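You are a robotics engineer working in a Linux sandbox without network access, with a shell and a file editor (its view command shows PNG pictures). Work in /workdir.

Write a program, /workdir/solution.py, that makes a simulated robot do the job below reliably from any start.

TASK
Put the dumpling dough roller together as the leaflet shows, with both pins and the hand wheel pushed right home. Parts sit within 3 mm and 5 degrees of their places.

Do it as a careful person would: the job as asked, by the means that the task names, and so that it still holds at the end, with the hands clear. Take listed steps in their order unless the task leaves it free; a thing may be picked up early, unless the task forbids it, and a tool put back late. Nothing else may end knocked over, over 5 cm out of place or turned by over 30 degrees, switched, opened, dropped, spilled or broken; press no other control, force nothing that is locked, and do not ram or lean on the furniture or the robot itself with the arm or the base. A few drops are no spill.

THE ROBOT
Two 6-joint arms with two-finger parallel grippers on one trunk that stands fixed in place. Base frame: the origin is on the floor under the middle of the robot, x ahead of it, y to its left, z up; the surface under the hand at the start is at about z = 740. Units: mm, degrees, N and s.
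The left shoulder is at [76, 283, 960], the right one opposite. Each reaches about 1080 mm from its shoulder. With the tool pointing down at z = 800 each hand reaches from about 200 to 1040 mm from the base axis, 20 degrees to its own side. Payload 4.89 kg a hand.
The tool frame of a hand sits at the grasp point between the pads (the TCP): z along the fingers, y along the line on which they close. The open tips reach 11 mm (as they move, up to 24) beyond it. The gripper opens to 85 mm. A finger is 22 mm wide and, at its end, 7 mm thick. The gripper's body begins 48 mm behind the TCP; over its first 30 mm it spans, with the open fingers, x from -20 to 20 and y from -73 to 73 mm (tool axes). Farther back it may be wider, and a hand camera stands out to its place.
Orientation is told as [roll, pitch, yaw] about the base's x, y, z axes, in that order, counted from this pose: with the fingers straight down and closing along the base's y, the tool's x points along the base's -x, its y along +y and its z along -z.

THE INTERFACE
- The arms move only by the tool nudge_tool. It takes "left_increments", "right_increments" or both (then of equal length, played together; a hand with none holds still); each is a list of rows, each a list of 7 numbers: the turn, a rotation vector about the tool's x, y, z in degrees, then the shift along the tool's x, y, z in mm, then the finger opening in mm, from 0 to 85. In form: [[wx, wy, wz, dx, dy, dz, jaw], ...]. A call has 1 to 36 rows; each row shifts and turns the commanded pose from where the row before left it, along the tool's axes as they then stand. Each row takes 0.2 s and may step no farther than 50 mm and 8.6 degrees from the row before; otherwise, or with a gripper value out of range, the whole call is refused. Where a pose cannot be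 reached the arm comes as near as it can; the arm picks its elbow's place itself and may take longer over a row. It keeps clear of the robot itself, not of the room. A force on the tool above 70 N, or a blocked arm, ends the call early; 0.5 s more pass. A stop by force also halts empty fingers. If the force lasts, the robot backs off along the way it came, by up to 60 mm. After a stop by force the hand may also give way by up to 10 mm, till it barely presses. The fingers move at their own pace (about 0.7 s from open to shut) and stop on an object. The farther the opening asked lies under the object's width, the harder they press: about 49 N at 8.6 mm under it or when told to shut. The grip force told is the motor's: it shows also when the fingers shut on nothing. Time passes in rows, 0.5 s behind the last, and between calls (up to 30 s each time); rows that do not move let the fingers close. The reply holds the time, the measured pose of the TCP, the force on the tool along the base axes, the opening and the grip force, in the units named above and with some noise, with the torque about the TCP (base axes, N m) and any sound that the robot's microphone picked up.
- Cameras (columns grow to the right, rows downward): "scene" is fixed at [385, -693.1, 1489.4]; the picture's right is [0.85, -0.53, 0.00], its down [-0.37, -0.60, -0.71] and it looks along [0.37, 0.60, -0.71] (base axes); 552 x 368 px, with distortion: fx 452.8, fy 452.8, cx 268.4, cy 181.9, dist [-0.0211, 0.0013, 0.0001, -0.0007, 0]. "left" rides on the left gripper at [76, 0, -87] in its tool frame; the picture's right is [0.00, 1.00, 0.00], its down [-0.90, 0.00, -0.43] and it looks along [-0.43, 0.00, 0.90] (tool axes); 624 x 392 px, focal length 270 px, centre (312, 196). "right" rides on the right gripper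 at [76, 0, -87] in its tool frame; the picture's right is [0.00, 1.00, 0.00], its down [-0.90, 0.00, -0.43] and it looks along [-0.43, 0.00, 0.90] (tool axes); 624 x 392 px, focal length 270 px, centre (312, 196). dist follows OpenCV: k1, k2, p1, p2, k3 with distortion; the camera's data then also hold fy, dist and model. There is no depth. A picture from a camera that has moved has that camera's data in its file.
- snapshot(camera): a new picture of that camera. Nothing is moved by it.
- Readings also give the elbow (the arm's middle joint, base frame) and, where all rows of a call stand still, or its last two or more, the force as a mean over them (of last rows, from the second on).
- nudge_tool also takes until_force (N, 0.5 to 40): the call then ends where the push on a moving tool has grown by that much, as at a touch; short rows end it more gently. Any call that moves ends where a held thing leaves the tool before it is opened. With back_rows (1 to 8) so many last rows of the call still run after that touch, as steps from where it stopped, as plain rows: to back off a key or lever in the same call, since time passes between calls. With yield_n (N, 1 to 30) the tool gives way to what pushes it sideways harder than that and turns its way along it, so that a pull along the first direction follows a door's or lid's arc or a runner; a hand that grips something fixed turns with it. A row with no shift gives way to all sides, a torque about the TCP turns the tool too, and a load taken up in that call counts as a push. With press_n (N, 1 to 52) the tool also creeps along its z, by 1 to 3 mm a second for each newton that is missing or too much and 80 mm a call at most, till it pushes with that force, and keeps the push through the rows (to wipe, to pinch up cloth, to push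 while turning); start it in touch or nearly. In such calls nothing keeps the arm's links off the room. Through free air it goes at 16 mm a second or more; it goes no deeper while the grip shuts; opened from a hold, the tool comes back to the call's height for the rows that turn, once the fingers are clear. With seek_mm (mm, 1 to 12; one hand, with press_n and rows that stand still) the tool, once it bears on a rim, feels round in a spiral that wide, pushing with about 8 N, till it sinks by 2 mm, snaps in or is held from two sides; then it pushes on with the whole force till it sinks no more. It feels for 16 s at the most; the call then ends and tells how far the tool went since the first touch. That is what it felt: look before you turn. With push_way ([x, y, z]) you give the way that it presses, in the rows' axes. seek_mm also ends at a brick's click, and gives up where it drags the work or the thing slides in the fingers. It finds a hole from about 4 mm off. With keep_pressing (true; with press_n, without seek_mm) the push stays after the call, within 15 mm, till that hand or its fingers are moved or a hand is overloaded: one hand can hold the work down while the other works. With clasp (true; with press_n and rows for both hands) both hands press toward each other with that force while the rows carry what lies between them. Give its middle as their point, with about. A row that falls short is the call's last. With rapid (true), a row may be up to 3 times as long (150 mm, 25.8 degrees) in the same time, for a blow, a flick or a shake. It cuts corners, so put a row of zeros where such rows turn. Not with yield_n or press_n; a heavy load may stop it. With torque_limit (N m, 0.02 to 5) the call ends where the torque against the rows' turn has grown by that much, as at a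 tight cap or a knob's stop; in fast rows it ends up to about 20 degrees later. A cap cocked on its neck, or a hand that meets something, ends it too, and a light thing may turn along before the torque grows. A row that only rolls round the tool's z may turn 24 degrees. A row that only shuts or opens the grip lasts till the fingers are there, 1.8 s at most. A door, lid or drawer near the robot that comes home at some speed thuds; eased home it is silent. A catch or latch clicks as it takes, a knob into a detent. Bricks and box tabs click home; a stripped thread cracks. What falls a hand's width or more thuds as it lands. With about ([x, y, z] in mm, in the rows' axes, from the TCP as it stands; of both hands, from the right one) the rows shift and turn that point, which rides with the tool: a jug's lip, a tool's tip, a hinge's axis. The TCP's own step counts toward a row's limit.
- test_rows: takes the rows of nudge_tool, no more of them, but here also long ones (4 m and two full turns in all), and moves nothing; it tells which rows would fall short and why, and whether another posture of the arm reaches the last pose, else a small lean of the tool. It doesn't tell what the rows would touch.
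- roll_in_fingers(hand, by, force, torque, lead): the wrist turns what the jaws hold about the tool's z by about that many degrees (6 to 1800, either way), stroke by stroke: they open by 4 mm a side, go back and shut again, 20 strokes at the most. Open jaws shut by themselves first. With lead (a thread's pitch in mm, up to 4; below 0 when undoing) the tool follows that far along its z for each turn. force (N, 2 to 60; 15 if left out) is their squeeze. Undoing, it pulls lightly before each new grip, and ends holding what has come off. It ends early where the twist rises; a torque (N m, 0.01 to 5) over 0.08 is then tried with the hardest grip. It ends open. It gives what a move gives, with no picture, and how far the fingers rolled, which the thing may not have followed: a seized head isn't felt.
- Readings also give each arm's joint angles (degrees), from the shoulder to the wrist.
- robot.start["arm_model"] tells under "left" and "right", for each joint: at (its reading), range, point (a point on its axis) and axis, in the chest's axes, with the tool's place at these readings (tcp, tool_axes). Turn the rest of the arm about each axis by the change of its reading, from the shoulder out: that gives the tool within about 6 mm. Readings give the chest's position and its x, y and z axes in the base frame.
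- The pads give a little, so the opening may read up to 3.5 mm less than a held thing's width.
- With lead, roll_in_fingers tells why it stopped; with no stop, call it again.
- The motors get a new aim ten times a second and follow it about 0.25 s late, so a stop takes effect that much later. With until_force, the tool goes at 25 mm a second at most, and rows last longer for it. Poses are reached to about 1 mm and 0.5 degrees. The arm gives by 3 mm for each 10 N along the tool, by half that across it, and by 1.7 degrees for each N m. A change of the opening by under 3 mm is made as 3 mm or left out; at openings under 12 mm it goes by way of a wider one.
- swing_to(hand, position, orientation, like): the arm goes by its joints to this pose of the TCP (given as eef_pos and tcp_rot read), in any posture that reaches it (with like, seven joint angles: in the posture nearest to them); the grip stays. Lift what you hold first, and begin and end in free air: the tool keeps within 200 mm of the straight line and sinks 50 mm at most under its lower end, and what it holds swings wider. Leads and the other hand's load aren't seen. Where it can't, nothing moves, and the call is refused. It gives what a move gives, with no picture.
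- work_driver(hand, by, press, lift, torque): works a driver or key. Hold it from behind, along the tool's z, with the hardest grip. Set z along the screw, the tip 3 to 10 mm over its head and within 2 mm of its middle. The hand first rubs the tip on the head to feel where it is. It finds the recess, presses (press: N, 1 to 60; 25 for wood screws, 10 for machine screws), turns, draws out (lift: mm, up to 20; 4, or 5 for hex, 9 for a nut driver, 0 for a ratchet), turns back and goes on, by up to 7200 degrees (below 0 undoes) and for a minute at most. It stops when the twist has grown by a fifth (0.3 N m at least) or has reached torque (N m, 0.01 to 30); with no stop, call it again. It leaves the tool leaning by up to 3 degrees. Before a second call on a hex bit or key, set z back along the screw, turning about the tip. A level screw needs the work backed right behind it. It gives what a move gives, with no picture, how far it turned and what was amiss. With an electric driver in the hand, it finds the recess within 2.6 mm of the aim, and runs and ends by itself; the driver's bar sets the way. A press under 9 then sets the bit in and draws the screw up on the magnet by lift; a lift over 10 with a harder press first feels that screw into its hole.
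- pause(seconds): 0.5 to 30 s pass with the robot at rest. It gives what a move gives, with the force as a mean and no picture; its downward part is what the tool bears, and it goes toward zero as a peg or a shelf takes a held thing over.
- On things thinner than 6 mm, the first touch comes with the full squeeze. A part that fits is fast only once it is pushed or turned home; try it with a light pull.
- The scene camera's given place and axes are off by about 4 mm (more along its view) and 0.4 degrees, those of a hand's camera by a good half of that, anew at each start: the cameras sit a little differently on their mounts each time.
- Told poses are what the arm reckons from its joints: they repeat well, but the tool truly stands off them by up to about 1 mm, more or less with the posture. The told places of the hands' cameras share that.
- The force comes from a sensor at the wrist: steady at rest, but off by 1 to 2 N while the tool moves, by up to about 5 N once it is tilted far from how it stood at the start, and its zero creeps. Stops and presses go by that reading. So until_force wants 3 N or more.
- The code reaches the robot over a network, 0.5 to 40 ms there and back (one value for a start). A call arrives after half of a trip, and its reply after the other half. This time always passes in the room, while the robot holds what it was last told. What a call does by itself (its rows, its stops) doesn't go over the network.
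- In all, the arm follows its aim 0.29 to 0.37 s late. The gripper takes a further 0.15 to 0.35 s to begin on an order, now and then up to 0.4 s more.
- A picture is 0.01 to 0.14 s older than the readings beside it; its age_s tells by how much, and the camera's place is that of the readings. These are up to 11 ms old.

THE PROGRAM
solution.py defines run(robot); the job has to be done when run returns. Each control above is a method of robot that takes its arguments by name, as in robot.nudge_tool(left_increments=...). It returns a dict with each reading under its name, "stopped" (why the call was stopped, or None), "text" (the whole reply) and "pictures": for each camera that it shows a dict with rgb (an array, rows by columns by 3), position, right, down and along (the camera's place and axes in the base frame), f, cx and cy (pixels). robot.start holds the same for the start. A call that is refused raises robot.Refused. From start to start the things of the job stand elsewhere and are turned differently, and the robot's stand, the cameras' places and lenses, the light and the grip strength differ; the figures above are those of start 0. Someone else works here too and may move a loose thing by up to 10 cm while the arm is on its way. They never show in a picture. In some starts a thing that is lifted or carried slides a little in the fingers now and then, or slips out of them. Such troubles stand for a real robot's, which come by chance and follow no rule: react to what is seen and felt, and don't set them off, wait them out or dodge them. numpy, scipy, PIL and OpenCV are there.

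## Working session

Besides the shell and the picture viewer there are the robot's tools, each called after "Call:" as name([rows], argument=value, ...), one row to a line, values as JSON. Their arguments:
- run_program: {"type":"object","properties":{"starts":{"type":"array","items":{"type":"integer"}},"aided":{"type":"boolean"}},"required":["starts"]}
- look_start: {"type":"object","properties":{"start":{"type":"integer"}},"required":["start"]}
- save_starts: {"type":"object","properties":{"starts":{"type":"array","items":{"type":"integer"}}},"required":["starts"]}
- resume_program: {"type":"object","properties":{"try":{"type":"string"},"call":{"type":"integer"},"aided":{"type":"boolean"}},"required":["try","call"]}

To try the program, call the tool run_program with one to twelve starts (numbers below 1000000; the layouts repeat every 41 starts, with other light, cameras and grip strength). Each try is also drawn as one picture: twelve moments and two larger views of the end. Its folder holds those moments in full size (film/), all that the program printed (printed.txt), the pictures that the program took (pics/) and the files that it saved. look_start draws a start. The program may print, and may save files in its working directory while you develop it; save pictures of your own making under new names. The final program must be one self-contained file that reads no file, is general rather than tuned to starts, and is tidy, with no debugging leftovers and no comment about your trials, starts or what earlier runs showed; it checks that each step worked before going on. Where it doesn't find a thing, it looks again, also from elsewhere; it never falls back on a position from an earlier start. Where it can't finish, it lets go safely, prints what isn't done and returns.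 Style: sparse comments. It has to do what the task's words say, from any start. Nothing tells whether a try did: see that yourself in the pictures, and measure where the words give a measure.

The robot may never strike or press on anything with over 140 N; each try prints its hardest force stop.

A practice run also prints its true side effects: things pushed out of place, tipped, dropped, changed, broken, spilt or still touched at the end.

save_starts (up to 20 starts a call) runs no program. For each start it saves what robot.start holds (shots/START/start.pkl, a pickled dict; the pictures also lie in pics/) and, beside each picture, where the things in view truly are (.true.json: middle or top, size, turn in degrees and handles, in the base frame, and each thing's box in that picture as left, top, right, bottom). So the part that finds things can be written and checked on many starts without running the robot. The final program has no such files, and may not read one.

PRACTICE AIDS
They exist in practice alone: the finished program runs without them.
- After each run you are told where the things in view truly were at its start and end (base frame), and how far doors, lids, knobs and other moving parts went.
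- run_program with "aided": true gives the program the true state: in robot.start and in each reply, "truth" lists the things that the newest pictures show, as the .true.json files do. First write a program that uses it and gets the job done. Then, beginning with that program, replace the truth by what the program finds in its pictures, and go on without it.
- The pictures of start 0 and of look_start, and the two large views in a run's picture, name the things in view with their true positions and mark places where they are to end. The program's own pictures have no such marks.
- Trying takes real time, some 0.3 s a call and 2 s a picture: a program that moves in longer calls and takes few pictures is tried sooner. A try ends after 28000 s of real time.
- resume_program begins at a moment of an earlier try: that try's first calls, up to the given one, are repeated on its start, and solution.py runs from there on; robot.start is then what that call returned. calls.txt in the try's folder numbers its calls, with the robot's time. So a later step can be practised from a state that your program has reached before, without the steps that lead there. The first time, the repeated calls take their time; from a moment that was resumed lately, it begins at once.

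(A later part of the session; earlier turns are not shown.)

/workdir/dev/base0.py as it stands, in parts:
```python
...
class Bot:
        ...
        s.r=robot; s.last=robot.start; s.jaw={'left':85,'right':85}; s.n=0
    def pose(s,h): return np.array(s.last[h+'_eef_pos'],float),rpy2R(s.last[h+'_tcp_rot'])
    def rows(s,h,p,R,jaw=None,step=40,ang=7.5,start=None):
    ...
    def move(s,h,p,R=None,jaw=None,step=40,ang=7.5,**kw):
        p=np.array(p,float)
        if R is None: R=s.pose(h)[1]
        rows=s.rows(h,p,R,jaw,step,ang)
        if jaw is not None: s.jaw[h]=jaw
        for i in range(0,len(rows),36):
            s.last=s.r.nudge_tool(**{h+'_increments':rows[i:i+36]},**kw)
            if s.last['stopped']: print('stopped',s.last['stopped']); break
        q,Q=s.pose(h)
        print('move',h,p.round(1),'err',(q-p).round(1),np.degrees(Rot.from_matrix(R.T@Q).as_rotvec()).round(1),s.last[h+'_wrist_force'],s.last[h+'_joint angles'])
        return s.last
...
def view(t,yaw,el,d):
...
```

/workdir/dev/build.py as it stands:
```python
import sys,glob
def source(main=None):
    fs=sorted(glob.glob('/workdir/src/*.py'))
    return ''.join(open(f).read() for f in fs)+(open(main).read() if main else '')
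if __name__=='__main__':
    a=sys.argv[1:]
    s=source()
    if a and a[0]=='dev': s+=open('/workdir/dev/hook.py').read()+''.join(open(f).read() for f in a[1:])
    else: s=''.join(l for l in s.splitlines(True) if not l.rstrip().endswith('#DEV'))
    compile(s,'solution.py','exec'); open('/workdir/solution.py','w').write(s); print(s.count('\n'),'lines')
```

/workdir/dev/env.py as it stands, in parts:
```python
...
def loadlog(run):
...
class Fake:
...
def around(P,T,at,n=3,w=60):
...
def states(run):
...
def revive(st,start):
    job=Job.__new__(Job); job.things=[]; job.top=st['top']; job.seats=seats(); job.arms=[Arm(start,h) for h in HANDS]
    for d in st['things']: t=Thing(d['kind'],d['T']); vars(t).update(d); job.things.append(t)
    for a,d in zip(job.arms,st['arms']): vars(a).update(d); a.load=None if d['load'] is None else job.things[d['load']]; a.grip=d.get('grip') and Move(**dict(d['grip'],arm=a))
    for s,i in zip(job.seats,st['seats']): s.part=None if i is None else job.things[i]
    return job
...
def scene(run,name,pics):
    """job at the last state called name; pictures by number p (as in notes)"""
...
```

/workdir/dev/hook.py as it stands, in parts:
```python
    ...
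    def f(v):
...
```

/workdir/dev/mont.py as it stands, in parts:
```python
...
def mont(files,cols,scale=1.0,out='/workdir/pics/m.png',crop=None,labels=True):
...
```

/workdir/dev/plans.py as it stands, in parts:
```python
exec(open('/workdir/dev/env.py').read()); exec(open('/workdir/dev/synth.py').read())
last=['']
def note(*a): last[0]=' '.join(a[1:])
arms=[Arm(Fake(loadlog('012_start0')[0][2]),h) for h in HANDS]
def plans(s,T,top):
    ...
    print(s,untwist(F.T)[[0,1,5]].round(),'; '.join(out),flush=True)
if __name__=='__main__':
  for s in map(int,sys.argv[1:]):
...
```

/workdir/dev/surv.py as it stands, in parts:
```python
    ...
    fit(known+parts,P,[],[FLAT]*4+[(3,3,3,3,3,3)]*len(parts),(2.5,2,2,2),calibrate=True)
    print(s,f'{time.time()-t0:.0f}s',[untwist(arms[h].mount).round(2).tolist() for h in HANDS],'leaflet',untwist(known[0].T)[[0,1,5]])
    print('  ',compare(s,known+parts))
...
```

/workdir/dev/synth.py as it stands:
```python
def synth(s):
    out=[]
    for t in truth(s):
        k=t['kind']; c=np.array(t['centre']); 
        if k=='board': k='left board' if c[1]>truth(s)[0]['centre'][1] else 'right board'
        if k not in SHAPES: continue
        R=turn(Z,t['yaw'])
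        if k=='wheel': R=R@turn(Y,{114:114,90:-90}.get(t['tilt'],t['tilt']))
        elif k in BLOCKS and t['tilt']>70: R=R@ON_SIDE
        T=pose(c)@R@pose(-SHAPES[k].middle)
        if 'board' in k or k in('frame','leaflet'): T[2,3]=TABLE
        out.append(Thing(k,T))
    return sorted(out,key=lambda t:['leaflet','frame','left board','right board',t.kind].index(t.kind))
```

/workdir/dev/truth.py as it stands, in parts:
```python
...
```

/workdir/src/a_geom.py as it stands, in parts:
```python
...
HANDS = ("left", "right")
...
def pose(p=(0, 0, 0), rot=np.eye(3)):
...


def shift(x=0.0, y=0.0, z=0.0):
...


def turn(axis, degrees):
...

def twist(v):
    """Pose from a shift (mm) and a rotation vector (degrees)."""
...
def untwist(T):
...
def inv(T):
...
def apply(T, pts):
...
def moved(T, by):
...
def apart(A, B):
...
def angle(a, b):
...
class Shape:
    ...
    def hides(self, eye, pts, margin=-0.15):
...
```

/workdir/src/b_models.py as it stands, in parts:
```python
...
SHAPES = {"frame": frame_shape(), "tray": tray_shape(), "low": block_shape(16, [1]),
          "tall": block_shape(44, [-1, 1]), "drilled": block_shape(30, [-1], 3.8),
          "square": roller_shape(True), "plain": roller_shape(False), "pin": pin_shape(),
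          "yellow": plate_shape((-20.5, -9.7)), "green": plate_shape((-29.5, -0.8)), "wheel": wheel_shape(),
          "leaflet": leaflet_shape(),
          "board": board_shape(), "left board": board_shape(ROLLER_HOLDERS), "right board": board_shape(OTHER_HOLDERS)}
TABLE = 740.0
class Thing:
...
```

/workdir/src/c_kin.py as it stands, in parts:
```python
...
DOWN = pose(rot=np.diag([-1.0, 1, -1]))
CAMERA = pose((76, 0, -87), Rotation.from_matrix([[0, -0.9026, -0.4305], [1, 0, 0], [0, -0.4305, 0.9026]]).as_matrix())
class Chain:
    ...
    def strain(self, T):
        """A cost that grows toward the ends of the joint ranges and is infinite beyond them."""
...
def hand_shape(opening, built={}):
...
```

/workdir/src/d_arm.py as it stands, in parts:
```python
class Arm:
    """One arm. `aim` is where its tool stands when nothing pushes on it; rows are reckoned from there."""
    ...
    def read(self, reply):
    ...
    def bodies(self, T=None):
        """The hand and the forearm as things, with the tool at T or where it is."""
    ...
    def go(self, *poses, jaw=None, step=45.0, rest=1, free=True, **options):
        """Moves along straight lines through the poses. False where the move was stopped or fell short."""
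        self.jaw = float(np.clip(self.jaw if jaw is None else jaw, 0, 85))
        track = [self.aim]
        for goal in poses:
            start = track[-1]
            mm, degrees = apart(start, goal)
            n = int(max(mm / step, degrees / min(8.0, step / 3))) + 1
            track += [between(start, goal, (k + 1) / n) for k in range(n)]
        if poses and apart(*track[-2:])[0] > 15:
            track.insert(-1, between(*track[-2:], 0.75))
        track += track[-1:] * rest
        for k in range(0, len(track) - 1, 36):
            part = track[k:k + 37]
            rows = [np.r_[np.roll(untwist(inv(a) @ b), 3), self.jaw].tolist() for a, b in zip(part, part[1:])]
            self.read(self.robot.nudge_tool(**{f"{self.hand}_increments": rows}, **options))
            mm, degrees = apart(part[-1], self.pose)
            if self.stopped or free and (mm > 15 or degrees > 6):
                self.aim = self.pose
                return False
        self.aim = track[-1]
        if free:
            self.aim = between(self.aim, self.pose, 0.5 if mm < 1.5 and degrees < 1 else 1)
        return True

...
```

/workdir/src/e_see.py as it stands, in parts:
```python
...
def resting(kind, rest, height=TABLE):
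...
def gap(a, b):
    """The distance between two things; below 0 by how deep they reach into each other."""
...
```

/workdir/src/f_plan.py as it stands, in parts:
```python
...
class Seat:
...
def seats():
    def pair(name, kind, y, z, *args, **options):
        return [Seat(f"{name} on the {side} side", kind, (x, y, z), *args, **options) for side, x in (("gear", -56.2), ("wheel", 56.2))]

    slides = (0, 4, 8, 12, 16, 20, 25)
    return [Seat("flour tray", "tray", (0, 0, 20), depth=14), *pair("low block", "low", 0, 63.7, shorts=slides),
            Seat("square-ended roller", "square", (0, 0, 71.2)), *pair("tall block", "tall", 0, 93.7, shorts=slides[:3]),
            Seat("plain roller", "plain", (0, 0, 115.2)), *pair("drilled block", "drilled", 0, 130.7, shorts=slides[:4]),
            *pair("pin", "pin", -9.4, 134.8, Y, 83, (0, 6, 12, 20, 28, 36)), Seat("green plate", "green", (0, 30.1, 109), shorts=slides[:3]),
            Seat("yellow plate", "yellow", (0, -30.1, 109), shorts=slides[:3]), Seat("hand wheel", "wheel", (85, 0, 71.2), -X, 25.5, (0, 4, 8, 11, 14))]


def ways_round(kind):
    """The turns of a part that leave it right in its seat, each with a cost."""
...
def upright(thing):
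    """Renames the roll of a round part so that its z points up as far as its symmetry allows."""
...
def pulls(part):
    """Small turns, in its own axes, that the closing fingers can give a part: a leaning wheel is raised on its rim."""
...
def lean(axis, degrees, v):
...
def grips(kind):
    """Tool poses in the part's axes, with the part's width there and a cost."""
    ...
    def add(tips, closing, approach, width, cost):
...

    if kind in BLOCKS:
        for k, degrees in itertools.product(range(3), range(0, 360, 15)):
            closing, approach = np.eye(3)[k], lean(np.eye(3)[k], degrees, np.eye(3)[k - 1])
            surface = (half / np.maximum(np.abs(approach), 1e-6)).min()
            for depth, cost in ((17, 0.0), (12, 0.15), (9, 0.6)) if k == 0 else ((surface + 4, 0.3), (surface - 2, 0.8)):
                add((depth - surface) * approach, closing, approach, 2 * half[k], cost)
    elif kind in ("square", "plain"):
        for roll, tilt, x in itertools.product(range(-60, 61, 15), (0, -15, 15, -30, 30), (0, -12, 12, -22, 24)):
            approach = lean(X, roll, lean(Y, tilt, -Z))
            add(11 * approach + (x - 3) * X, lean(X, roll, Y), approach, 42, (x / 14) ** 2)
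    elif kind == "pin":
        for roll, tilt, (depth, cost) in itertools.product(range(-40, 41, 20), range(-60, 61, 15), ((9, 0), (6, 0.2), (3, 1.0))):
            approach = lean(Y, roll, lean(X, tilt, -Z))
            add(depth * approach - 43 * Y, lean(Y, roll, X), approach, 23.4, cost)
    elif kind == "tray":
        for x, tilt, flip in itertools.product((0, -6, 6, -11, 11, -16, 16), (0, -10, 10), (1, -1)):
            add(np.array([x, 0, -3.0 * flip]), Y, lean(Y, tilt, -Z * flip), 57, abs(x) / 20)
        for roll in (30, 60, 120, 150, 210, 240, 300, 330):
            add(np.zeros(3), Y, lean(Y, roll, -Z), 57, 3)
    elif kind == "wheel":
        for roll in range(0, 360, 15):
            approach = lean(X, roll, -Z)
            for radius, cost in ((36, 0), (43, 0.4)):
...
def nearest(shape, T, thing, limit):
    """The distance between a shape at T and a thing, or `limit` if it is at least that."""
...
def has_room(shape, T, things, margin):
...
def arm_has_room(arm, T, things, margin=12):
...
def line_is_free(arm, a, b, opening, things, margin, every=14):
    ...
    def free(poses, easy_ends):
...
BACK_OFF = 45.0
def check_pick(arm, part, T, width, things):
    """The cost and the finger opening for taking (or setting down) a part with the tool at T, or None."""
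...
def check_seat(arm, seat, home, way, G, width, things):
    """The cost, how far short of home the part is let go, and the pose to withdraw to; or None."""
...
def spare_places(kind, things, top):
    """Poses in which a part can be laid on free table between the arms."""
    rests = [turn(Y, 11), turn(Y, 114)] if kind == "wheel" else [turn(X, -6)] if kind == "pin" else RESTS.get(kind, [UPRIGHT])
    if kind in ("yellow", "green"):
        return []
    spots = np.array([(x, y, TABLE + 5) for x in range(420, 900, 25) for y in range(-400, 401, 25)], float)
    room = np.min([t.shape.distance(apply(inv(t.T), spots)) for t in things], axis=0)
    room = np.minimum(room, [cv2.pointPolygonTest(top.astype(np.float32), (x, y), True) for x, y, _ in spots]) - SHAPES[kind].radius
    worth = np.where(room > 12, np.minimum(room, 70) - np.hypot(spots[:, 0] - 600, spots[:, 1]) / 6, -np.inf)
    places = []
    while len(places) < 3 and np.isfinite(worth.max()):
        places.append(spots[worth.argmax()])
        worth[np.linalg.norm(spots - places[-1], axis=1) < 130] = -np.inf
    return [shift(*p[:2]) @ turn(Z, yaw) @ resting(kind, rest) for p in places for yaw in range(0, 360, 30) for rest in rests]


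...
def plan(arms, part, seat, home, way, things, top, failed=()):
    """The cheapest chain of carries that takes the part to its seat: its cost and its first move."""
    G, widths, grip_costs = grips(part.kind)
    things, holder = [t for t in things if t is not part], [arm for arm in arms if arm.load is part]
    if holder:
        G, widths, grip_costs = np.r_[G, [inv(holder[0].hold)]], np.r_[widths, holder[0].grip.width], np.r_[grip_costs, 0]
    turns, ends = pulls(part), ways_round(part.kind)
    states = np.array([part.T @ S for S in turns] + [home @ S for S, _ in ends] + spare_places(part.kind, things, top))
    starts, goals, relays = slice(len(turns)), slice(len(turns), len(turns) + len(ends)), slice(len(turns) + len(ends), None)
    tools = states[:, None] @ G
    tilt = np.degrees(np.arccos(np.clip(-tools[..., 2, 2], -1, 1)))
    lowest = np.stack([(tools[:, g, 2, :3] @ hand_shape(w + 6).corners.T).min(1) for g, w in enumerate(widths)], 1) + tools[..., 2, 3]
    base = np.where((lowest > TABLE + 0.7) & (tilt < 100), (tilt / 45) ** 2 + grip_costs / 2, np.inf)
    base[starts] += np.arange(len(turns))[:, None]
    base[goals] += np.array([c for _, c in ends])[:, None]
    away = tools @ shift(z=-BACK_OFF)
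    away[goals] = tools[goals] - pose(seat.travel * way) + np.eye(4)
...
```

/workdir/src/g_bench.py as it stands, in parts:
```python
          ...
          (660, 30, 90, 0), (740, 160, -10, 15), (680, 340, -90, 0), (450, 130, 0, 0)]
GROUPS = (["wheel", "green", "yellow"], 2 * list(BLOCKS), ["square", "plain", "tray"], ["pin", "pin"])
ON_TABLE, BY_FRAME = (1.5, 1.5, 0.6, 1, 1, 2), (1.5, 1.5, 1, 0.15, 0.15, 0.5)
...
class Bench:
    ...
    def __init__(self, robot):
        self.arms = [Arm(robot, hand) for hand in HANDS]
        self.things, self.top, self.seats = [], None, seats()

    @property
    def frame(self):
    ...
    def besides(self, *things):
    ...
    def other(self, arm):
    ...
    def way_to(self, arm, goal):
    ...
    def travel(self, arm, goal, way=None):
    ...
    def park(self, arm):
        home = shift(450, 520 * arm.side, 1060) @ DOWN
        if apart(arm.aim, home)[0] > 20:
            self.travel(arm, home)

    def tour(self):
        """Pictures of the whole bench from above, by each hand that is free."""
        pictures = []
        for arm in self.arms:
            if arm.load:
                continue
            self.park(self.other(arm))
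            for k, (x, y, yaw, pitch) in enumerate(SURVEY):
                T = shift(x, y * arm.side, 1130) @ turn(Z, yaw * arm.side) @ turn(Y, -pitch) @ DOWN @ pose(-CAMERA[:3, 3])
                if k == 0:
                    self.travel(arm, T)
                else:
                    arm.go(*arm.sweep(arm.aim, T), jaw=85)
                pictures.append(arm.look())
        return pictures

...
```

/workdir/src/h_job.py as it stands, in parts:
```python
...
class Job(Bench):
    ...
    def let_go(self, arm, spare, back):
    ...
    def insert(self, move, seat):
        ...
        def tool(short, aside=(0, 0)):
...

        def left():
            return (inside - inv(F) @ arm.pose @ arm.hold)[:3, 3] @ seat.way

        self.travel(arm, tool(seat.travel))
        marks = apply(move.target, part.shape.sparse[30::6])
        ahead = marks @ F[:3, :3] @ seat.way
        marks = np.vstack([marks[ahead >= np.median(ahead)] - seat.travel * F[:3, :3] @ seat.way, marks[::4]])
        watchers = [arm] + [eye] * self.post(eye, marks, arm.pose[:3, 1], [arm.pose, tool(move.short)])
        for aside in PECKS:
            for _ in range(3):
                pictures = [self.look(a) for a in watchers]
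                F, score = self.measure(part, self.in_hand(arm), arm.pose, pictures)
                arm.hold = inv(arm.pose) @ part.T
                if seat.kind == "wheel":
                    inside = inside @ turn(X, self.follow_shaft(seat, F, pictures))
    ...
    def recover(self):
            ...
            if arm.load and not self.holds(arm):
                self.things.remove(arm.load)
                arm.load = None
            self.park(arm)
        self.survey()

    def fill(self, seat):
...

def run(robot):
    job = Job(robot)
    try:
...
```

```bash
cd /workdir && cat > dev/dry.py <<'EOF'
"""python3 dev/dry.py [-v] layouts...: the job without physics or pictures"""
exec(open('/workdir/dev/env.py').read()); exec(open('/workdir/dev/synth.py').read())
V='-v' in sys.argv; LOG=[]
_note=note
def note(*a):
    if V: _note(*a)
    if str(a[0]).strip() in('TROUBLE','GAVE UP'): LOG.append(f'{CUR[0]}: {a[1]}')
    if a[0]=='  chain': CH[0]=' '.join(a[1:])
    if a[0]=='  push': LOG.append(f'push {CUR[0]}')
    if len(a)>3 and a[3]=='short' and not a[0].startswith(' ') and (a[1]>4): LOG.append(f'{CUR[0]} {a[1]:.1f} {CH[0]}')
CUR=['']; CH=['']
def keep(job,name): CUR[0]=name.replace(' block','').replace(' on the','').replace(' side','')
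START=Fake(loadlog('012_start0')[0][2]).start
def layout(s):
    fs=sorted(glob.glob('/workdir/dev/worlds/%d.pkl'%s))
    if fs:
        th,top=pickle.load(open(fs[0],'rb')); return [Thing(*t) for t in th],top
    T=synth(s); F=T[0]; B=[t for t in T if 'board' in t.kind]
    lb=[t for t in B if t.kind=='left board']; rb=[t for t in B if t.kind=='right board']
    if not lb: lb=[Thing('left board',moved(rb[0].T,(0,590,0)))]; T+=lb
    if not rb: T.append(Thing('right board',moved(lb[0].T,(0,-590,0))))
    x,y=lb[0].T[:2,3]-(0,295)
    T.insert(0,Thing('leaflet',shift(x+278,y,TABLE)@turn(Z,-90)))
    return T,np.array([(x-435,y-725),(x+380,y-725),(x+380,y+725),(x-435,y+725)])
class Sim:
    Refused=RuntimeError
    def __init__(s):
        s.start=START; s.stop=None; s.rows=0
    def nudge_tool(s,until_force=None,**kw):
        hand='left' if 'left_increments' in kw else 'right'; arm=s.job.arms[HANDS.index(hand)]; T=arm.pose; w=arm.width; st=None
        for r in kw[hand+'_increments']:
            s.rows+=1
            assert np.linalg.norm(r[:3])<=8.6 and np.linalg.norm(r[3:6])<=50 and 0<=r[6]<=85,r
            T=T@twist(np.roll(r[:6],3)); w=max(r[6],s.width if arm.load or s.picking and apart(T,s.picking)[0]<3 else 0)
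            if until_force and arm.load and s.stop is not None:
                over=((T@arm.hold)[:3,3]-s.stop[0][:3,3])@s.stop[1]
                if over>0: T=moved(T,-over*s.stop[1]); st='force'
            if not np.isfinite(arm.chain.strain(T)): LOG.append(f'{CUR[0]}: out of reach {T[:3,3].round()}'); 
            for t in s.job.things+s.job.other(arm).bodies():
                if t is arm.load or t is s.part: continue
                d=nearest(hand_shape(w),T,t,0.)
                if arm.load and not until_force and not s.seating: d=min(d,nearest(arm.load.shape,T@arm.hold,t,0.)+2)
                if d<-0.5 and not (until_force and not arm.load): LOG.append(f'{CUR[0]}: HIT {t.kind} {d:.0f}')
            if st: break
        rep={'stopped':st,'text':''}
        rep.update({hand+'_eef_pos':T[:3,3],hand+'_tcp_rot':Rotation.from_matrix((T@inv(DOWN))[:3,:3]).as_euler('xyz',degrees=True),hand+'_wrist_force':np.zeros(3),hand+'_width':w})
        return rep
class Dry(Job):
    def look(s,arm):
        if arm.load: arm.load.T=arm.pose@arm.hold
    def sight(s,thing,*a): return 1.
    def measure(s,part,*a): return s.frame.T,1.
    def survey(s): pass
    def pick(s,move,part):
        R.width=move.width; R.picking=None; R.part=part; R.seating=True
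        class P:
            def __bool__(_): return True
        R.picking=Pose(part.T@move.pull@move.G); 
        try: Job.pick(s,move,part)
        finally: R.picking=None; R.seating=False
    def lay_down(s,move): R.stop=move.target,-Z; R.part=move.arm.load; Job.lay_down(s,move)
    def insert(s,move,seat): R.stop=move.target,s.frame.T[:3,:3]@seat.way; R.part=move.arm.load; Job.insert(s,move,seat)
    def inspect(s,seat,part,inside,watchers):
        if seat.way[2]<-.5: part.T=s.frame.T@inside
        seen=inv(s.frame.T)@part.T
        return s.frame.T,np.r_[(seen-inside)[:3,3],untwist(seen@inv(inside))[3:]]
    def post(s,*a):
        ok=Job.post(s,*a)
        if not ok: LOG.append(f'{CUR[0]}: no eye')
        return ok
class Pose(np.ndarray):
    def __new__(c,a): return np.asarray(a).view(c)
    def __bool__(s): return True
def dry(s,first=0):
    global R,J
    R=Sim(); R.picking=R.part=None; R.seating=False; R.width=0; J=R.job=Dry(R); J.things,J.top=layout(s); LOG.clear(); t0=time.time()
    for t in J.things: t.score=.8
    for k,seat in enumerate(J.seats):
        parts=[t for t in J.things if t.kind==seat.kind and not t.built]
        if not parts: LOG.append('unseen '+seat.kind); continue
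        try:
            if k>=first: J.fill(seat)
        except Trouble as e: pass
        if not seat.part:
            p=next((a.load for a in J.arms if a.load),parts[0]); p.T=J.frame.T@seat.T; p.built=True
            for a in J.arms:
                a.load=None; a.aim=a.pose=shift(450,520*a.side,1060)@DOWN
    print(s,untwist(J.frame.T)[[0,1,5]].round(),f'{time.time()-t0:.0f}s','; '.join(dict.fromkeys(LOG)),flush=True)
if __name__=='__main__':
    first=[int(a[2:]) for a in sys.argv[1:] if a.startswith('-f')]
    for s in [int(a) for a in sys.argv[1:] if a.isdigit()]: dry(s,*first)
EOF
cat > dev/worlds.py <<'EOF'
"""keeps the first surveyed state of runs as worlds for the dry run"""
exec(open('/workdir/dev/env.py').read())
os.makedirs('/workdir/dev/worlds',exist_ok=True)
for d in sorted(glob.glob('/workdir/runs/*/states.pkl')):
    run=d.split('/')[-2]; st=states(run)[0]; s=int(run.split('start')[1])%41
    if st['name']=='flour tray' and len(st['things'])==18: pickle.dump(([(t['kind'],t['T']) for t in st['things']],st['top']),open(f'/workdir/dev/worlds/{s}.pkl','wb'))
print(sorted(int(f[:-4]) for f in os.listdir('/workdir/dev/worlds')))
EOF
mkdir -p dev/worlds; python3 - <<'EOF'
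import pickle
for s in (1,2,9,13,21,35):
    th,m,er,top=pickle.load(open(f'/workdir/dev/world{s}.pkl','rb')); pickle.dump((th,top),open(f'/workdir/dev/worlds/{s}.pkl','wb'))
EOF
python3 dev/worlds.py
sed -i 's/Seat("flour tray", "tray", (0, 0, 20), depth=14)/Seat("flour tray", "tray", (0, 0, 20))/' src/f_plan.py
(python3 dev/dry.py 36 12 & python3 dev/dry.py 34 0; wait) 2>&1 | cut -c1-900
```

```text
[0, 1, 2, 9, 12, 13, 21, 34, 35, 36]
Traceback (most recent call last):
  File "/workdir/dev/dry.py", line 91, in <module>
    for s in [int(a) for a in sys.argv[1:] if a.isdigit()]: dry(s,*first)
                                                            ~~~^^^^^^^^^^
  File "/workdir/dev/dry.py", line 82, in dry
    if k>=first: J.fill(seat)
                 ~~~~~~^^^^^^
  File "/workdir/src/h_job.py", line 211, in fill
    self.advance(seat)
    ~~~~~~~~~~~~^^^^^^
  File "/workdir/src/h_job.py", line 193, in advance
    self.pick(move, part)
    ~~~~~~~~~^^^^^^^^^^^^
  File "/workdir/dev/dry.py", line 59, in pick
    try: Job.pick(s,move,part)
         ~~~~~~~~^^^^^^^^^^^^^
  File "/workdir/src/h_job.py", line 14, in pick
    note("  pick", score, part.score, inv(before) @ part.T)  #DEV
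    ~~~~^^^^^^^^^^^^^^^^^^^^^^^^^^^^^^^^^^^^^^^^^^^^^^^^^^^
  File "/workdir/dev/dry.py", line 10, in note
    if len(a)>3 and a[3]=='short' and not a[0].startswith(' ') and (a[1]>4): LOG.append(f'{CUR[0]} {a[1]:.1f} {CH[0]}')
                    ^^^^^^^^^^^^^
ValueError: The truth value of an array with more than one element is ambiguous. Use a.any() or a.all()
Traceback (most recent call last):
  File "/workdir/dev/dry.py", line 91, in <module>
    for s in [int(a) for a in sys.argv[1:] if a.isdigit()]: dry(s,*first)
                                                            ~~~^^^^^^^^^^
  File "/workdir/dev/dry.py", line 82, in dry
    if k>=first: J.fill(seat)
                 ~~~~~~^^^^^^
  File "/workdir/src/h_job.py", line 211, in fill
    self.advance(seat)
    ~~~~~~~~~~~~^^^^^^
  File "/workdir/src/h_job.py", line 193, in advance
    self.pick(move, part)
    ~~~~~~~~~^^^^^^^^^^^^
  File "/workdir/dev/dry.py", line 59, in pick
    try: Job.pick(s,move,part)
         ~~~~~~~~^^^^^^^^^^^^^
  File "/workdir/src/h_job.py", line 14, in pick
    note("  pick", score, part.score, inv(before) @ part.T)  #DEV
    ~~~~^^^^^^^^^^^^^^^^^^^^^^^^^^^^^^^^^^^^^^^^^^^^^^^^^^^
  File "/workdir/dev/dry.py", line 10, in note
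    if len(a)>3 and a[3]=='short' and not a[0].startswith(' ') and (a[1]>4): LOG.append(f'{CUR[0]} {a[1]:.1f} {CH[0]}')
                    ^^^^^^^^^^^^^
ValueError: The truth value of an array with more than one element is ambiguous. Use a.any() or a.all()
```

```bash
cd /workdir && sed -i "s/if len(a)>3 and a\[3\]=='short'/if len(a)>3 and str(a[3])=='short'/" dev/dry.py && (python3 dev/dry.py 36 12 & python3 dev/dry.py 34 0; wait) 2>&1 | tail -8 | cut -c1-900
```

```text
36 [796.   0. -90.] 66s flour tray: no eye; low gear: no eye; low wheel: no eye; tall gear: no eye; pin gear: no eye; pin wheel: no eye; push hand wheel; hand wheel: no eye
34 [ 645. -100.  -90.] 115s flour tray: no eye; low gear: no eye; low wheel 7.9 l2 l0 l0 l0; low wheel: no eye; tall gear: no eye; tall wheel: no eye; drilled gear: no eye; drilled wheel: no eye; pin gear: no eye; pin wheel: no grip serves for the pin on the wheel side; push hand wheel; hand wheel: no eye
12 [ 687.  -73. -170.] 69s flour tray: HIT yellow -1; flour tray: no eye; low gear: no eye; low wheel: no eye; tall gear: no eye; tall wheel: no eye; drilled wheel: no eye; push hand wheel; hand wheel: no eye
0 [ 744.   51. -112.] 65s flour tray: no eye; low gear: no eye; low wheel: no eye; tall gear: no eye; tall wheel: no eye; drilled gear: no eye; hand wheel 8.6 r59 r30; push hand wheel
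```

```bash
cd /workdir && cat > /tmp/t.py <<'EOF'
__name__='x'
exec(open('/workdir/dev/dry.py').read())
def post(s,arm,marks,side,busy):
    other=s.other(arm); rivals=[t for T in busy for t in other.bodies(T)]; things=s.besides(other.load)
    poses, costs, target = [], [], marks.mean(0)
    for azimuth, height, span, roll in itertools.product(range(0, 360, 15), (15, 30, 45, 60), (200, 250, 310, 390), range(0, 360, 45)):
        view = turn(Z, azimuth) @ turn(Y, height) @ shift(-span) @ turn(Y, 90) @ turn(Z, roll - 90)
        poses.append(pose(target) @ view @ inv(CAMERA))
        costs.append(span / 130 - 3 * abs(view[:3, 2] @ side) + angle(poses[-1][:3, 2], -Z) / 80)
    costs = np.array(costs) + arm.chain.strain(np.array(poses)); why=Counter()
    for k in np.argsort(costs)[:min(500, np.isfinite(costs).sum())]:
        T, eye = poses[k], apply(poses[k], CAMERA[:3, 3])
        if not arm_has_room(arm, T, things, 40): why['arm']+=1; continue
        if not arm_has_room(arm, T, rivals, 40): why['armr']+=1; continue
        h1 = np.any([t.shape.hides(apply(inv(t.T), eye), apply(inv(t.T), marks)) for t in things], axis=0)
        h2 = np.any([t.shape.hides(apply(inv(t.T), eye), apply(inv(t.T), marks)) for t in rivals], axis=0)
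        if h1.mean()>.45: why['hid']+=1
        elif (h1|h2).mean()>.45: why['hidr']+=1
        elif not has_room(hand_shape(arm.width), T, things, 25): why['room']+=1
        elif not has_room(hand_shape(arm.width), T, rivals, 45): why['roomr']+=1
        else: why['ok']+=1
    print(CUR,len(marks),dict(why)); return False
Dry.post=post
dry(36)
EOF
python3 /tmp/t.py | cut -c1-200; grep -c posted runs/01[456]*/notes.txt
```

```text
['flour tray'] 34 {'armr': 256, 'hidr': 242, 'arm': 2}
['low gear'] 27 {'hidr': 315, 'armr': 183, 'arm': 2}
['low wheel'] 28 {'hidr': 275, 'armr': 224, 'arm': 1}
['square-ended roller'] 29 {'armr': 256, 'roomr': 37, 'room': 4, 'hidr': 193, 'ok': 10}
['tall gear'] 30 {'hidr': 316, 'armr': 183, 'arm': 1}
['tall wheel'] 30 {'hidr': 256, 'armr': 240, 'ok': 3, 'arm': 1}
['plain roller'] 32 {'armr': 368, 'room': 2, 'hidr': 108, 'roomr': 21, 'ok': 1}
['drilled gear'] 30 {'hidr': 281, 'armr': 177, 'roomr': 34, 'room': 4, 'arm': 1, 'ok': 3}
['drilled wheel'] 30 {'hidr': 280, 'armr': 203, 'roomr': 13, 'ok': 3, 'room': 1}
['pin gear'] 32 {'hidr': 237, 'armr': 247, 'roomr': 16}
['pin wheel'] 32 {'armr': 374, 'hidr': 115, 'room': 2, 'roomr': 9}
['green plate'] 23 {'room': 28, 'armr': 191, 'roomr': 53, 'hidr': 177, 'ok': 51}
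['yellow plate'] 23 {'roomr': 88, 'armr': 269, 'room': 3, 'hidr': 103, 'ok': 37}
['hand wheel'] 33 {'arm': 44, 'hid': 189, 'armr': 171, 'room': 50, 'roomr': 18, 'hidr': 9, 'ok': 19}
['hand wheel'] 41 {'hid': 346, 'armr': 129, 'arm': 25}
36 [796.   0. -90.] 60s push hand wheel
runs/014_start36/notes.txt:0
runs/015_start36/notes.txt:1
runs/016_start36/notes.txt:3
```

```bash
cd /workdir && python3 - <<'EOF'
import re
p='src/f_plan.py'; s=open(p).read()
s=s.replace('''    for k in np.argsort(costs)[:min(500, np.isfinite(costs).sum())]:
        T, eye = poses[k], apply(poses[k], CAMERA[:3, 3])
        if not arm_has_room(arm, T, things + rivals, 40):
            continue
        hidden = np.any([t.shape.hides(apply(inv(t.T), eye), apply(inv(t.T), marks)) for t in things + rivals], axis=0)
''','''    screens = [t for t in things + rivals[:2] if np.linalg.norm(t.middle - target) < t.shape.radius + 300]
    for k in np.argsort(costs)[:np.isfinite(costs).sum()]:
        T, eye = poses[k], apply(poses[k], CAMERA[:3, 3])
        if not arm_has_room(arm, T, things + rivals, 30):
            continue
        hidden = np.any([t.shape.hides(apply(inv(t.T), eye), apply(inv(t.T), marks)) for t in screens], axis=0)
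''')
open(p,'w').write(s)
p='src/h_job.py'; s=open(p).read()
s=s.replace('''        watchers = [arm] + [eye] * self.post(eye, marks, arm.pose[:3, 1], [arm.pose, tool(move.short)])
        for aside in PECKS:
''','''        watchers = [arm]
        for attempt, aside in enumerate(PECKS):
            if attempt == (0 if seat.kind in EDGE_ON else 3):
                watchers += [eye] * self.post(eye, marks, arm.pose[:3, 1], [arm.pose, tool(move.short)])
''')
s=s.replace('''PECKS = ''','''EDGE_ON = ("green", "yellow", "wheel")
PECKS = ''')
open(p,'w').write(s)
EOF
cat > dev/why.py <<'EOF'
def why_pick(arms,w,T):
    G,W,C=grips(w.kind); T=[t for t in T if t is not w]
    print(w.kind,w.T[:3,3].round(),'x',w.T[:3,0].round(2),'z',w.T[:3,2].round(2),'near',[(t.kind,round(gap(w,t))) for t in T if gap(w,t)<40])
    for arm in arms:
        why=Counter(); good=[]
        for g,S in itertools.product(range(len(G)),pulls(w)):
            t=w.T@S@G[g]; h=hand_shape(W[g]+6); wd=W[g]+2*apart(t,w.T@G[g])[0]
            if t[2,2]>0.2: continue
            if apply(t,h.corners)[:,2].min()<TABLE+.7: r='table'
            elif not np.isfinite(arm.chain.strain(t)+arm.chain.strain(t@shift(z=-BACK_OFF))): r='reach'
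            elif not arm_has_room(arm,t,T): r='arm'
            elif not arm_has_room(arm,moved(t,30*Z),T): r='lift'
            elif not line_is_free(arm,t,t@shift(z=-30),wd+8,[w],.5): r='self'
            elif not check_pick(arm,w,t,wd,T): r=next((x.kind for x in T if not line_is_free(arm,t,t@shift(z=-BACK_OFF),wd+6,[x],.7)),'?')
            else: r='ok'; good.append((round(angle(t[:3,2],-Z)),int(W[g])))
            why[r]+=1
        print('  ',arm.hand,dict(why),sorted(set(good))[:6])
def why_seat(arms,seat,F,T):
    G,W,C=grips(seat.kind); way=F[:3,:3]@seat.way
    for arm in arms:
        why=Counter()
        for k,(S,_) in enumerate(ways_round(seat.kind)):
          home=F@seat.T@S; hover=moved(home,-seat.travel*way)
          for g in range(len(G)):
            t=home@G[g]
            if t[2,2]>0.2 or apply(t,hand_shape(W[g]).corners)[:,2].min()<TABLE+.7: continue
            if not np.isfinite(arm.chain.strain(t)+arm.chain.strain(hover@G[g])): r='reach'
            elif not has_room(SHAPES[seat.kind],hover,[x for x in T if not x.built and x.kind!='frame'],2): r='hover'
            elif not arm_has_room(arm,t,T) or not arm_has_room(arm,hover@G[g],T): r='arm'
            elif check_seat(arm,seat,home,way,G[g],W[g],T): r='ok'
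            else: r=next((x.kind for x in T if not line_is_free(arm,moved(t,-seat.shorts[-1]*way),hover@G[g],W[g]+5,[x],1.2)),'back')
            why[r]+=1
        print('  seat',arm.hand,dict(why))
def at_seat(s,n):
    T,top=layout(s); F=T[1].T
    for seat in seats()[:n]:
        p=min([t for t in T if t.kind==seat.kind and not t.built],key=lambda t:abs(t.T[2,3]-760)+angle(t.T[:3,2],Z)); p.T=F@seat.T; p.built=True
    ps=[t for t in T if t.kind==seats()[n].kind and not t.built]
    for p in ps: upright(p)
    return T,F,ps,top
if __name__=='__main__':
    import sys; __name__='x'; exec(open('/workdir/dev/dry.py').read())
    arms=[Arm(Fake(loadlog('012_start0')[0][2]),h) for h in HANDS]
    for a in sys.argv[1:]:
        s,n=map(int,a.split(':')); T,F,ps,top=at_seat(s,n); print('##',s,seats()[n].name,untwist(F)[[0,1,5]].round())
        for p in ps: why_pick(arms,p,T)
        why_seat(arms,seats()[n],F,[t for t in T if t not in ps])
EOF
python3 dev/why.py 34:10 & python3 dev/dry.py 1 2 3 4 5 6 | cut -c1-600; wait
```

```text
## 34 pin on the wheel side [ 645. -100.  -90.]
pin [ 530. -550.  752.] x [-0.95 -0.32 -0.02] z [ 0.04 -0.16  0.99] near [('right board', 0)]
   left {'table': 149, 'reach': 100, 'arm': 21} []
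   right {'table': 149, 'right board': 111, 'reach': 10} []
  seat left {'reach': 946, 'arm': 12, 'frame': 12, 'plain': 6, 'drilled': 3, 'pin': 24, 'ok': 867, 'back': 20}
  seat right {'reach': 709, 'arm': 74, 'frame': 234, 'pin': 36, 'plain': 6, 'drilled': 3, 'ok': 828}
1 [676.  51.   9.] 73s tall wheel 7.3 l46 l45 l0 l0; hand wheel 9.9 r55 r60; push hand wheel
2 [812.  31.  91.] 57s push hand wheel; hand wheel: no eye
3 [750. -53. -67.] 56s plain roller: no free way for the arm; plain roller: HIT leaflet -15; hand wheel 11.9 r24 r79 r11 r0; push hand wheel; hand wheel: no eye
4 [798. -36. -88.] 45s low wheel 6.0 l15 l15; push hand wheel; hand wheel: no eye
5 [ 819.  -33. -107.] 62s drilled wheel 5.9 l15 l15 r0 r0; pin wheel: no grip serves for the pin on the wheel side; hand wheel 11.9 r24 r79 r11 r0; push hand wheel; hand wheel: no eye
6 [ 691.  -98. -169.] 61s tall wheel 8.2 l30 l60 l0 l0; push hand wheel; hand wheel: no eye
```

```bash
cd /workdir && cat > /tmp/t.py <<'EOF'
exec(open('/workdir/dev/env.py').read())
job,P=scene('017_start34',0,range(1,17))
ims=around(P,job.things,(531,-549,753),2,70)
job,P=scene('017_start12',0,range(1,17))
ims+=around(P,job.things,(597,371,753),1,70)
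mont(ims,3)
EOF
python3 /tmp/t.py; (python3 dev/dry.py $(seq 7 23) > /tmp/d1.txt 2>&1 &) ; (python3 dev/dry.py $(seq 24 33) 35 $(seq 37 40) > /tmp/d2.txt 2>&1 &)
```

```text
(no output)
```

View /workdir/pics/m.png

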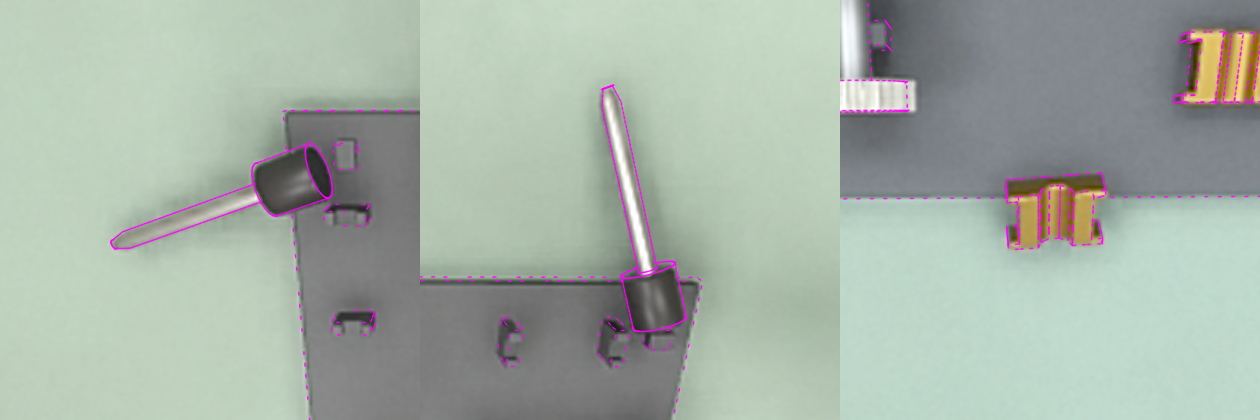

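```bash
cd /workdir && sleep 560; cat /tmp/d1.txt /tmp/d2.txt | sed 's/; push hand wheel//; s/push hand wheel//; s/hand wheel: no eye/-eye/; s/no grip serves for.*side/NOGRIP/' | cut -c1-300
```

```text
7 [ 703. -105.  -75.] 52s hand wheel 6.9 r60 r30
8 [688. -85. -48.] 59s flour tray 7.1 r10 r10 l0 l0; -eye
9 [791.  73. -61.] 54s low wheel 15.1 l2 l0 r45 r45 l30 l60; low wheel 9.8 r45 r45 l30 l60; hand wheel 6.9 r49 r48
10 [ 763. -146.   14.] 73s hand wheel: no grip serves for the hand wheel
11 [854. -97. -19.] 54s low wheel 4.6 r30 r30; square-ended roller 5.9 l0 l0 r0 r0; tall wheel 5.2 l0 l0 r15 r15; hand wheel: no grip serves for the hand wheel
12 [ 687.  -73. -170.] 49s flour tray: HIT yellow -1; -eye
13 [897. -83. 116.] 79s flour tray: no grip serves for the flour tray; low gear 5.3 r30 r30; square-ended roller 5.3 l11 l0 r15 r15; plain roller: no grip serves for the plain roller; push pin gear; pin gear: no eye; pin wheel 6.0 r48 r48; push pin wheel; pin wheel: no eye; yellow plate: no grip ser
14 [799. -16. -93.] 54s tall wheel 7.3 l45 l45 r0 r0; -eye
15 [ 790.    9. -162.] 64s pin wheel: NOGRIP; -eye
24 [671.  68.  10.] 52s pin gear: NOGRIP; hand wheel 4.9 l45 l45
25 [749. -43. -57.] 53s ; -eye
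26 [670. -44. -90.] 55s flour tray: HIT yellow -1; -eye
27 [745. -50. -90.] 52s plain roller: no free way for the arm; plain roller: HIT leaflet -12; -eye
28 [758. -27. -93.] 66s pin wheel: NOGRIP; hand wheel 11.9 r24 r79 r11 r0; -eye
29 [702.  26. -84.] 50s ; -eye
30 [762.  26. -85.] 44s hand wheel 6.5 r50 r40
31 [ 731. -140.   91.] 59s ; -eye
32 [750. -51. 107.] 83s pin wheel: HIT right board -1; push pin wheel; pin wheel: no eye; hand wheel 6.1 r0 r11 l11 l0; -eye
33 [805. -23. -88.] 51s ; -eye
```

```bash
cd /workdir && python3 - <<'EOF'
p='src/f_plan.py'; s=open(p).read()
s=s.replace('''        for roll, tilt, x in itertools.product(range(-60, 61, 15), (0, -15, 15, -30, 30), (0, -12, 12, -22, 24)):
            approach = lean(X, roll, lean(Y, tilt, -Z))
            add(11 * approach + (x - 3) * X, lean(X, roll, Y), approach, 42, (x / 14) ** 2)
    elif kind == "pin":
        for roll, tilt, (depth, cost) in itertools.product(range(-40, 41, 20), range(-60, 61, 15), ((9, 0), (6, 0.2), (3, 1.0))):
            approach = lean(Y, roll, lean(X, tilt, -Z))
            add(depth * approach - 43 * Y, lean(Y, roll, X), approach, 23.4, cost)
''','''        for roll, tilt, x, depth in itertools.product(range(-75, 76, 15), (0, -15, 15, -30, 30), (0, -12, 12, -22, 24), (11, 6)):
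            approach = lean(X, roll, lean(Y, tilt, -Z))
            add(depth * approach + (x - 3) * X, lean(X, roll, Y), approach, 42, (x / 14) ** 2 + (depth < 8))
    elif kind == "pin":
        spots = (-43, 9, 23.4, 0), (-43, 6, 23.4, 0.2), (-43, 3, 23.4, 1), (-34, 6, 23.4, 1.5), (-14, 4, 8, 4)
        for roll, tilt, (y, depth, width, cost) in itertools.product(range(-40, 41, 20), range(-60, 61, 15), spots):
            approach = lean(Y, roll, lean(X, tilt, -Z))
            add(depth * approach + y * Y, lean(Y, roll, X), approach, width, cost)
''')
open(p,'w').write(s)
EOF
sleep 300; cat /tmp/d1.txt /tmp/d2.txt | egrep '^(13|1[6-9]|2[0-3]|3[5-9]|40) ' | sed 's/; push hand wheel//; s/push hand wheel//; s/hand wheel: no eye/-eye/; s/no grip serves for the [a-z ]*/NOGRIP/g' | cut -c1-400; python3 dev/why.py 13:0 13:6 13:12 10:13 11:13
```

```text
13 [897. -83. 116.] 79s flour tray: NOGRIP; low gear 5.3 r30 r30; square-ended roller 5.3 l11 l0 r15 r15; plain roller: NOGRIP; push pin gear; pin gear: no eye; pin wheel 6.0 r48 r48; push pin wheel; pin wheel: no eye; yellow plate: NOGRIP; -eye
16 [ 797.  -60. -116.] 56s ; -eye
17 [808. -29. 160.] 66s low gear 8.0 l0 l0 r0 r0; hand wheel 11.9 r24 r79 l11 l0; hand wheel: HIT leaflet -3; -eye
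18 [742.  90.  95.] 61s tall wheel 7.3 l45 l45 l0 l0; -eye
19 [763.  13. -77.] 53s ; -eye
20 [833. -14. -74.] 51s low wheel 4.1 l15 l15; -eye
21 [807. -32.  33.] 73s low wheel 12.6 l31 l60 l30 l60; drilled wheel 13.7 l15 l15 l45 l45 l15 l15; drilled wheel 8.2 l45 l45 l15 l15; hand wheel 22.5 r1 r11 l79 l24 l73 l45; hand wheel 17.4 l79 l24 l73 l45; hand wheel 6.6 l73 l45
35 [ 855. -174.  -95.] 57s low wheel 8.4 l0 l0 r0 r0; tall wheel 9.3 l45 l45 r45 r45; plain roller: NOGRIP; -eye
37 [845. -50. -90.] 49s low wheel 4.3 l15 l15; tall wheel 7.3 l45 l45 r0 r0; -eye
38 [743.  12. 160.] 58s ; -eye
39 [746. -23.  12.] 47s hand wheel: NOGRIP
40 [697.  38. -90.] 55s tall wheel 7.3 l45 l45 l0 l0; hand wheel: no free way for the arm
## 13 flour tray [897. -83. 116.]
tray [ 679. -289.  758.] x [-0.96 -0.24 -0.12] z [-0.13  0.02  0.99] near [('right board', 0), ('pin', 28)]
   left {'ok': 28, 'reach': 18, 'lift': 2, 'arm': 1, 'table': 1} [(8, 57), (17, 57), (37, 57)]
   right {'ok': 41, 'reach': 7, 'table': 1, 'arm': 1} [(4, 57), (8, 57), (17, 57), (23, 57), (37, 57)]
  seat left {'reach': 90, 'frame': 4, 'arm': 2}
  seat right {'reach': 62, 'frame': 32, 'arm': 2}
## 13 plain roller [897. -83. 116.]
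plain [960. 216. 768.] x [-0.99 -0.11 -0.01] z [-0.   -0.01  1.  ] near [('left board', 0)]
   left {'table': 620, 'reach': 342, 'left board': 138} []
   right {'table': 620, 'reach': 480} []
  seat left {'reach': 5330, 'arm': 178, 'square': 416, 'frame': 412, 'ok': 556, 'back': 8}
  seat right {'reach': 4092, 'arm': 124, 'square': 646, 'frame': 760, 'ok': 1258, 'back': 20}
## 13 yellow plate [897. -83. 116.]
yellow [ 846. -276.  807.] x [ 0.  1. -0.] z [-0.  0.  1.] near [('frame', 36), ('right board', -1)]
   left {'reach': 106, 'arm': 4} []
   right {'ok': 86, 'arm': 10, 'reach': 12, 'green': 2} [(0, 4), (15, 4), (30, 4), (45, 4), (60, 4), (75, 4)]
  seat left {'reach': 148, 'ok': 68, 'back': 4}
  seat right {'reach': 220}
## 10 hand wheel [ 763. -146.   14.]
wheel [ 780. -444.  806.] x [ 0. -1.  0.] z [0. 0. 1.] near [('right board', -6)]
   left {'reach': 58, 'table': 46} []
   right {'ok': 18, 'reach': 37, 'table': 46, 'right board': 3} [(0, 12), (15, 12), (30, 12), (45, 12)]
  seat left {'reach': 287, 'hover': 64}
  seat right {'hover': 112, 'reach': 239}
## 11 hand wheel [854. -97. -19.]
wheel [ 880. -444.  806.] x [ 0. -1.  0.] z [0. 0. 1.] near [('right board', -6)]
   left {'reach': 58, 'table': 46} []
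   right {'reach': 47, 'ok': 8, 'table': 46, 'right board': 3} [(0, 12), (15, 12), (30, 12), (45, 12)]
  seat left {'reach': 351}
  seat right {'reach': 287, 'hover': 64}
```

```bash
cd /workdir && python3 - <<'EOF'
p='src/g_bench.py'; s=open(p).read()
s=s.replace('''        self.things, self.top, self.seats = [], None, seats()
''','''        self.things, self.top, self.seats, self.tours = [], None, seats(), 0
''')
s=s.replace('''        home = shift(450, 520 * arm.side, 1060) @ DOWN
        if apart(arm.aim, home)[0] > 20:
            self.travel(arm, home)
''','''        home = shift(450, 520 * arm.side, 1060) @ DOWN
        if apart(arm.aim, home)[0] < 20:
            return
        for _ in range(4):
            way = self.way_to(arm, home)
            if way:
                break
            note("  backing out")  #DEV
            arm.go(moved(arm.aim, 30 * (Z if arm.load else -arm.aim[:3, 2])), until_force=10, step=10)
        self.travel(arm, home, way)
''')
s=s.replace('''        """Pictures of the whole bench from above, by each hand that is free."""
        pictures = []
''','''        """Pictures of the whole bench from above, by each hand that is free; each tour has other viewpoints."""
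        pictures, (dx, dy, dyaw) = [], DETOURS[self.tours % len(DETOURS)]
        self.tours += 1
''')
s=s.replace('''                T = shift(x, y * arm.side, 1130) @ turn(Z, yaw * arm.side) @ turn(Y, -pitch) @ DOWN @ pose(-CAMERA[:3, 3])
                if k == 0:
''','''                T = shift(x + dx, (y + dy) * arm.side, 1130) @ turn(Z, (yaw + dyaw) * arm.side) @ turn(Y, -pitch) @ DOWN @ pose(-CAMERA[:3, 3])
                if not np.isfinite(arm.chain.strain(T)):
                    continue
                if arm.aim[2, 3] < 1020 or k == 0:
''')
s=s.replace('''GROUPS = ''','''DETOURS = ((0, 0, 0), (-30, -70, 25), (-40, 60, -25))
GROUPS = ''')
open(p,'w').write(s)

p='src/h_job.py'; s=open(p).read()
s=s.replace('''                self.things.remove(arm.load)
                arm.load = None
            self.park(arm)
''','''                self.things.remove(arm.load)
                arm.load = None
                arm.go(jaw=arm.grip.width + 8, rest=2)
            self.park(arm)
''')
i=s.index('def run(robot)')
s=s[:i].rstrip()+'''

    def finish(self):
        """Sets down whatever is held and takes both hands away."""
        for arm in self.arms:
            if arm.load:
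                self.set_aside(arm)
            self.park(arm)

    def set_aside(self, arm):
        part = arm.load
        level = pose(rot=(arm.pose @ arm.hold)[:3, :3])
        for place in spare_places(part.kind, self.besides(part), self.top)[::12]:
            down = shift(*place[:2, 3]) @ resting(part.kind, level) @ inv(arm.hold)
            way = self.way_to(arm, moved(down, 40 * Z))
            if way:
                self.travel(arm, way[-1], way)
                break
        arm.go(moved(arm.aim, (TABLE - 5 - apply(arm.pose @ arm.hold, part.shape.corners)[:, 2].min()) * Z), until_force=4, step=10, free=False)
        self.let_go(arm, 10, shift(z=-BACK_OFF))


def run(robot):
    job = Job(robot)
    for steps in (job.assemble, job.finish):
        try:
            steps()
        except (Trouble, robot.Refused) as trouble:
            note("GAVE UP", trouble)  #DEV
            print(f"Stopped: {trouble}.")
    undone = [seat.name for seat in job.seats if not seat.part]
    print(f"Not in place: {', '.join(undone)}." if undone else "The dough roller is assembled.")
    keep(job, "end")  #DEV
'''
s=s.replace('''    def finish(self):''','''    def assemble(self):
        self.survey()
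        for seat in self.seats:
            if not seat.part:
                self.fill(seat)

    def finish(self):''')
open(p,'w').write(s)
p='src/f_plan.py'; s=open(p).read()
s=s.replace('''    if kind in ("yellow", "green"):
        return []
''','')
s=s.replace('''    states = np.array([part.T @ S for S in turns] + [home @ S for S, _ in ends] + spare_places(part.kind, things, top))
''','''    places = [] if part.kind in ("yellow", "green") else spare_places(part.kind, things, top)
    states = np.array([part.T @ S for S in turns] + [home @ S for S, _ in ends] + places)
''')
open(p,'w').write(s)
EOF
sed -i 's/job.seats=seats();/job.seats=seats(); job.tours=1;/' dev/env.py
(python3 dev/dry.py -f9 34 5 15 & python3 dev/dry.py -f9 24 28; wait) | cut -c1-300; python3 dev/build.py dev
```

```text
24 [671.  68.  10.] 24s pin gear: no grip serves for the pin on the gear side; hand wheel 4.9 l45 l45; push hand wheel
34 [ 645. -100.  -90.] 27s push hand wheel; hand wheel: no eye
5 [ 819.  -33. -107.] 42s pin wheel 8.4 r20 r0; push pin wheel; pin wheel: no eye; hand wheel 11.9 r24 r79 r11 r0; push hand wheel; hand wheel: no eye
28 [758. -27. -93.] 60s pin wheel: no grip serves for the pin on the wheel side; hand wheel 11.9 r24 r79 r11 r0; push hand wheel; hand wheel: no eye
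15 [ 790.    9. -162.] 46s pin wheel 7.7 r20 r0; push pin wheel; pin wheel: no eye; push hand wheel; hand wheel: no eye
1676 lines
```

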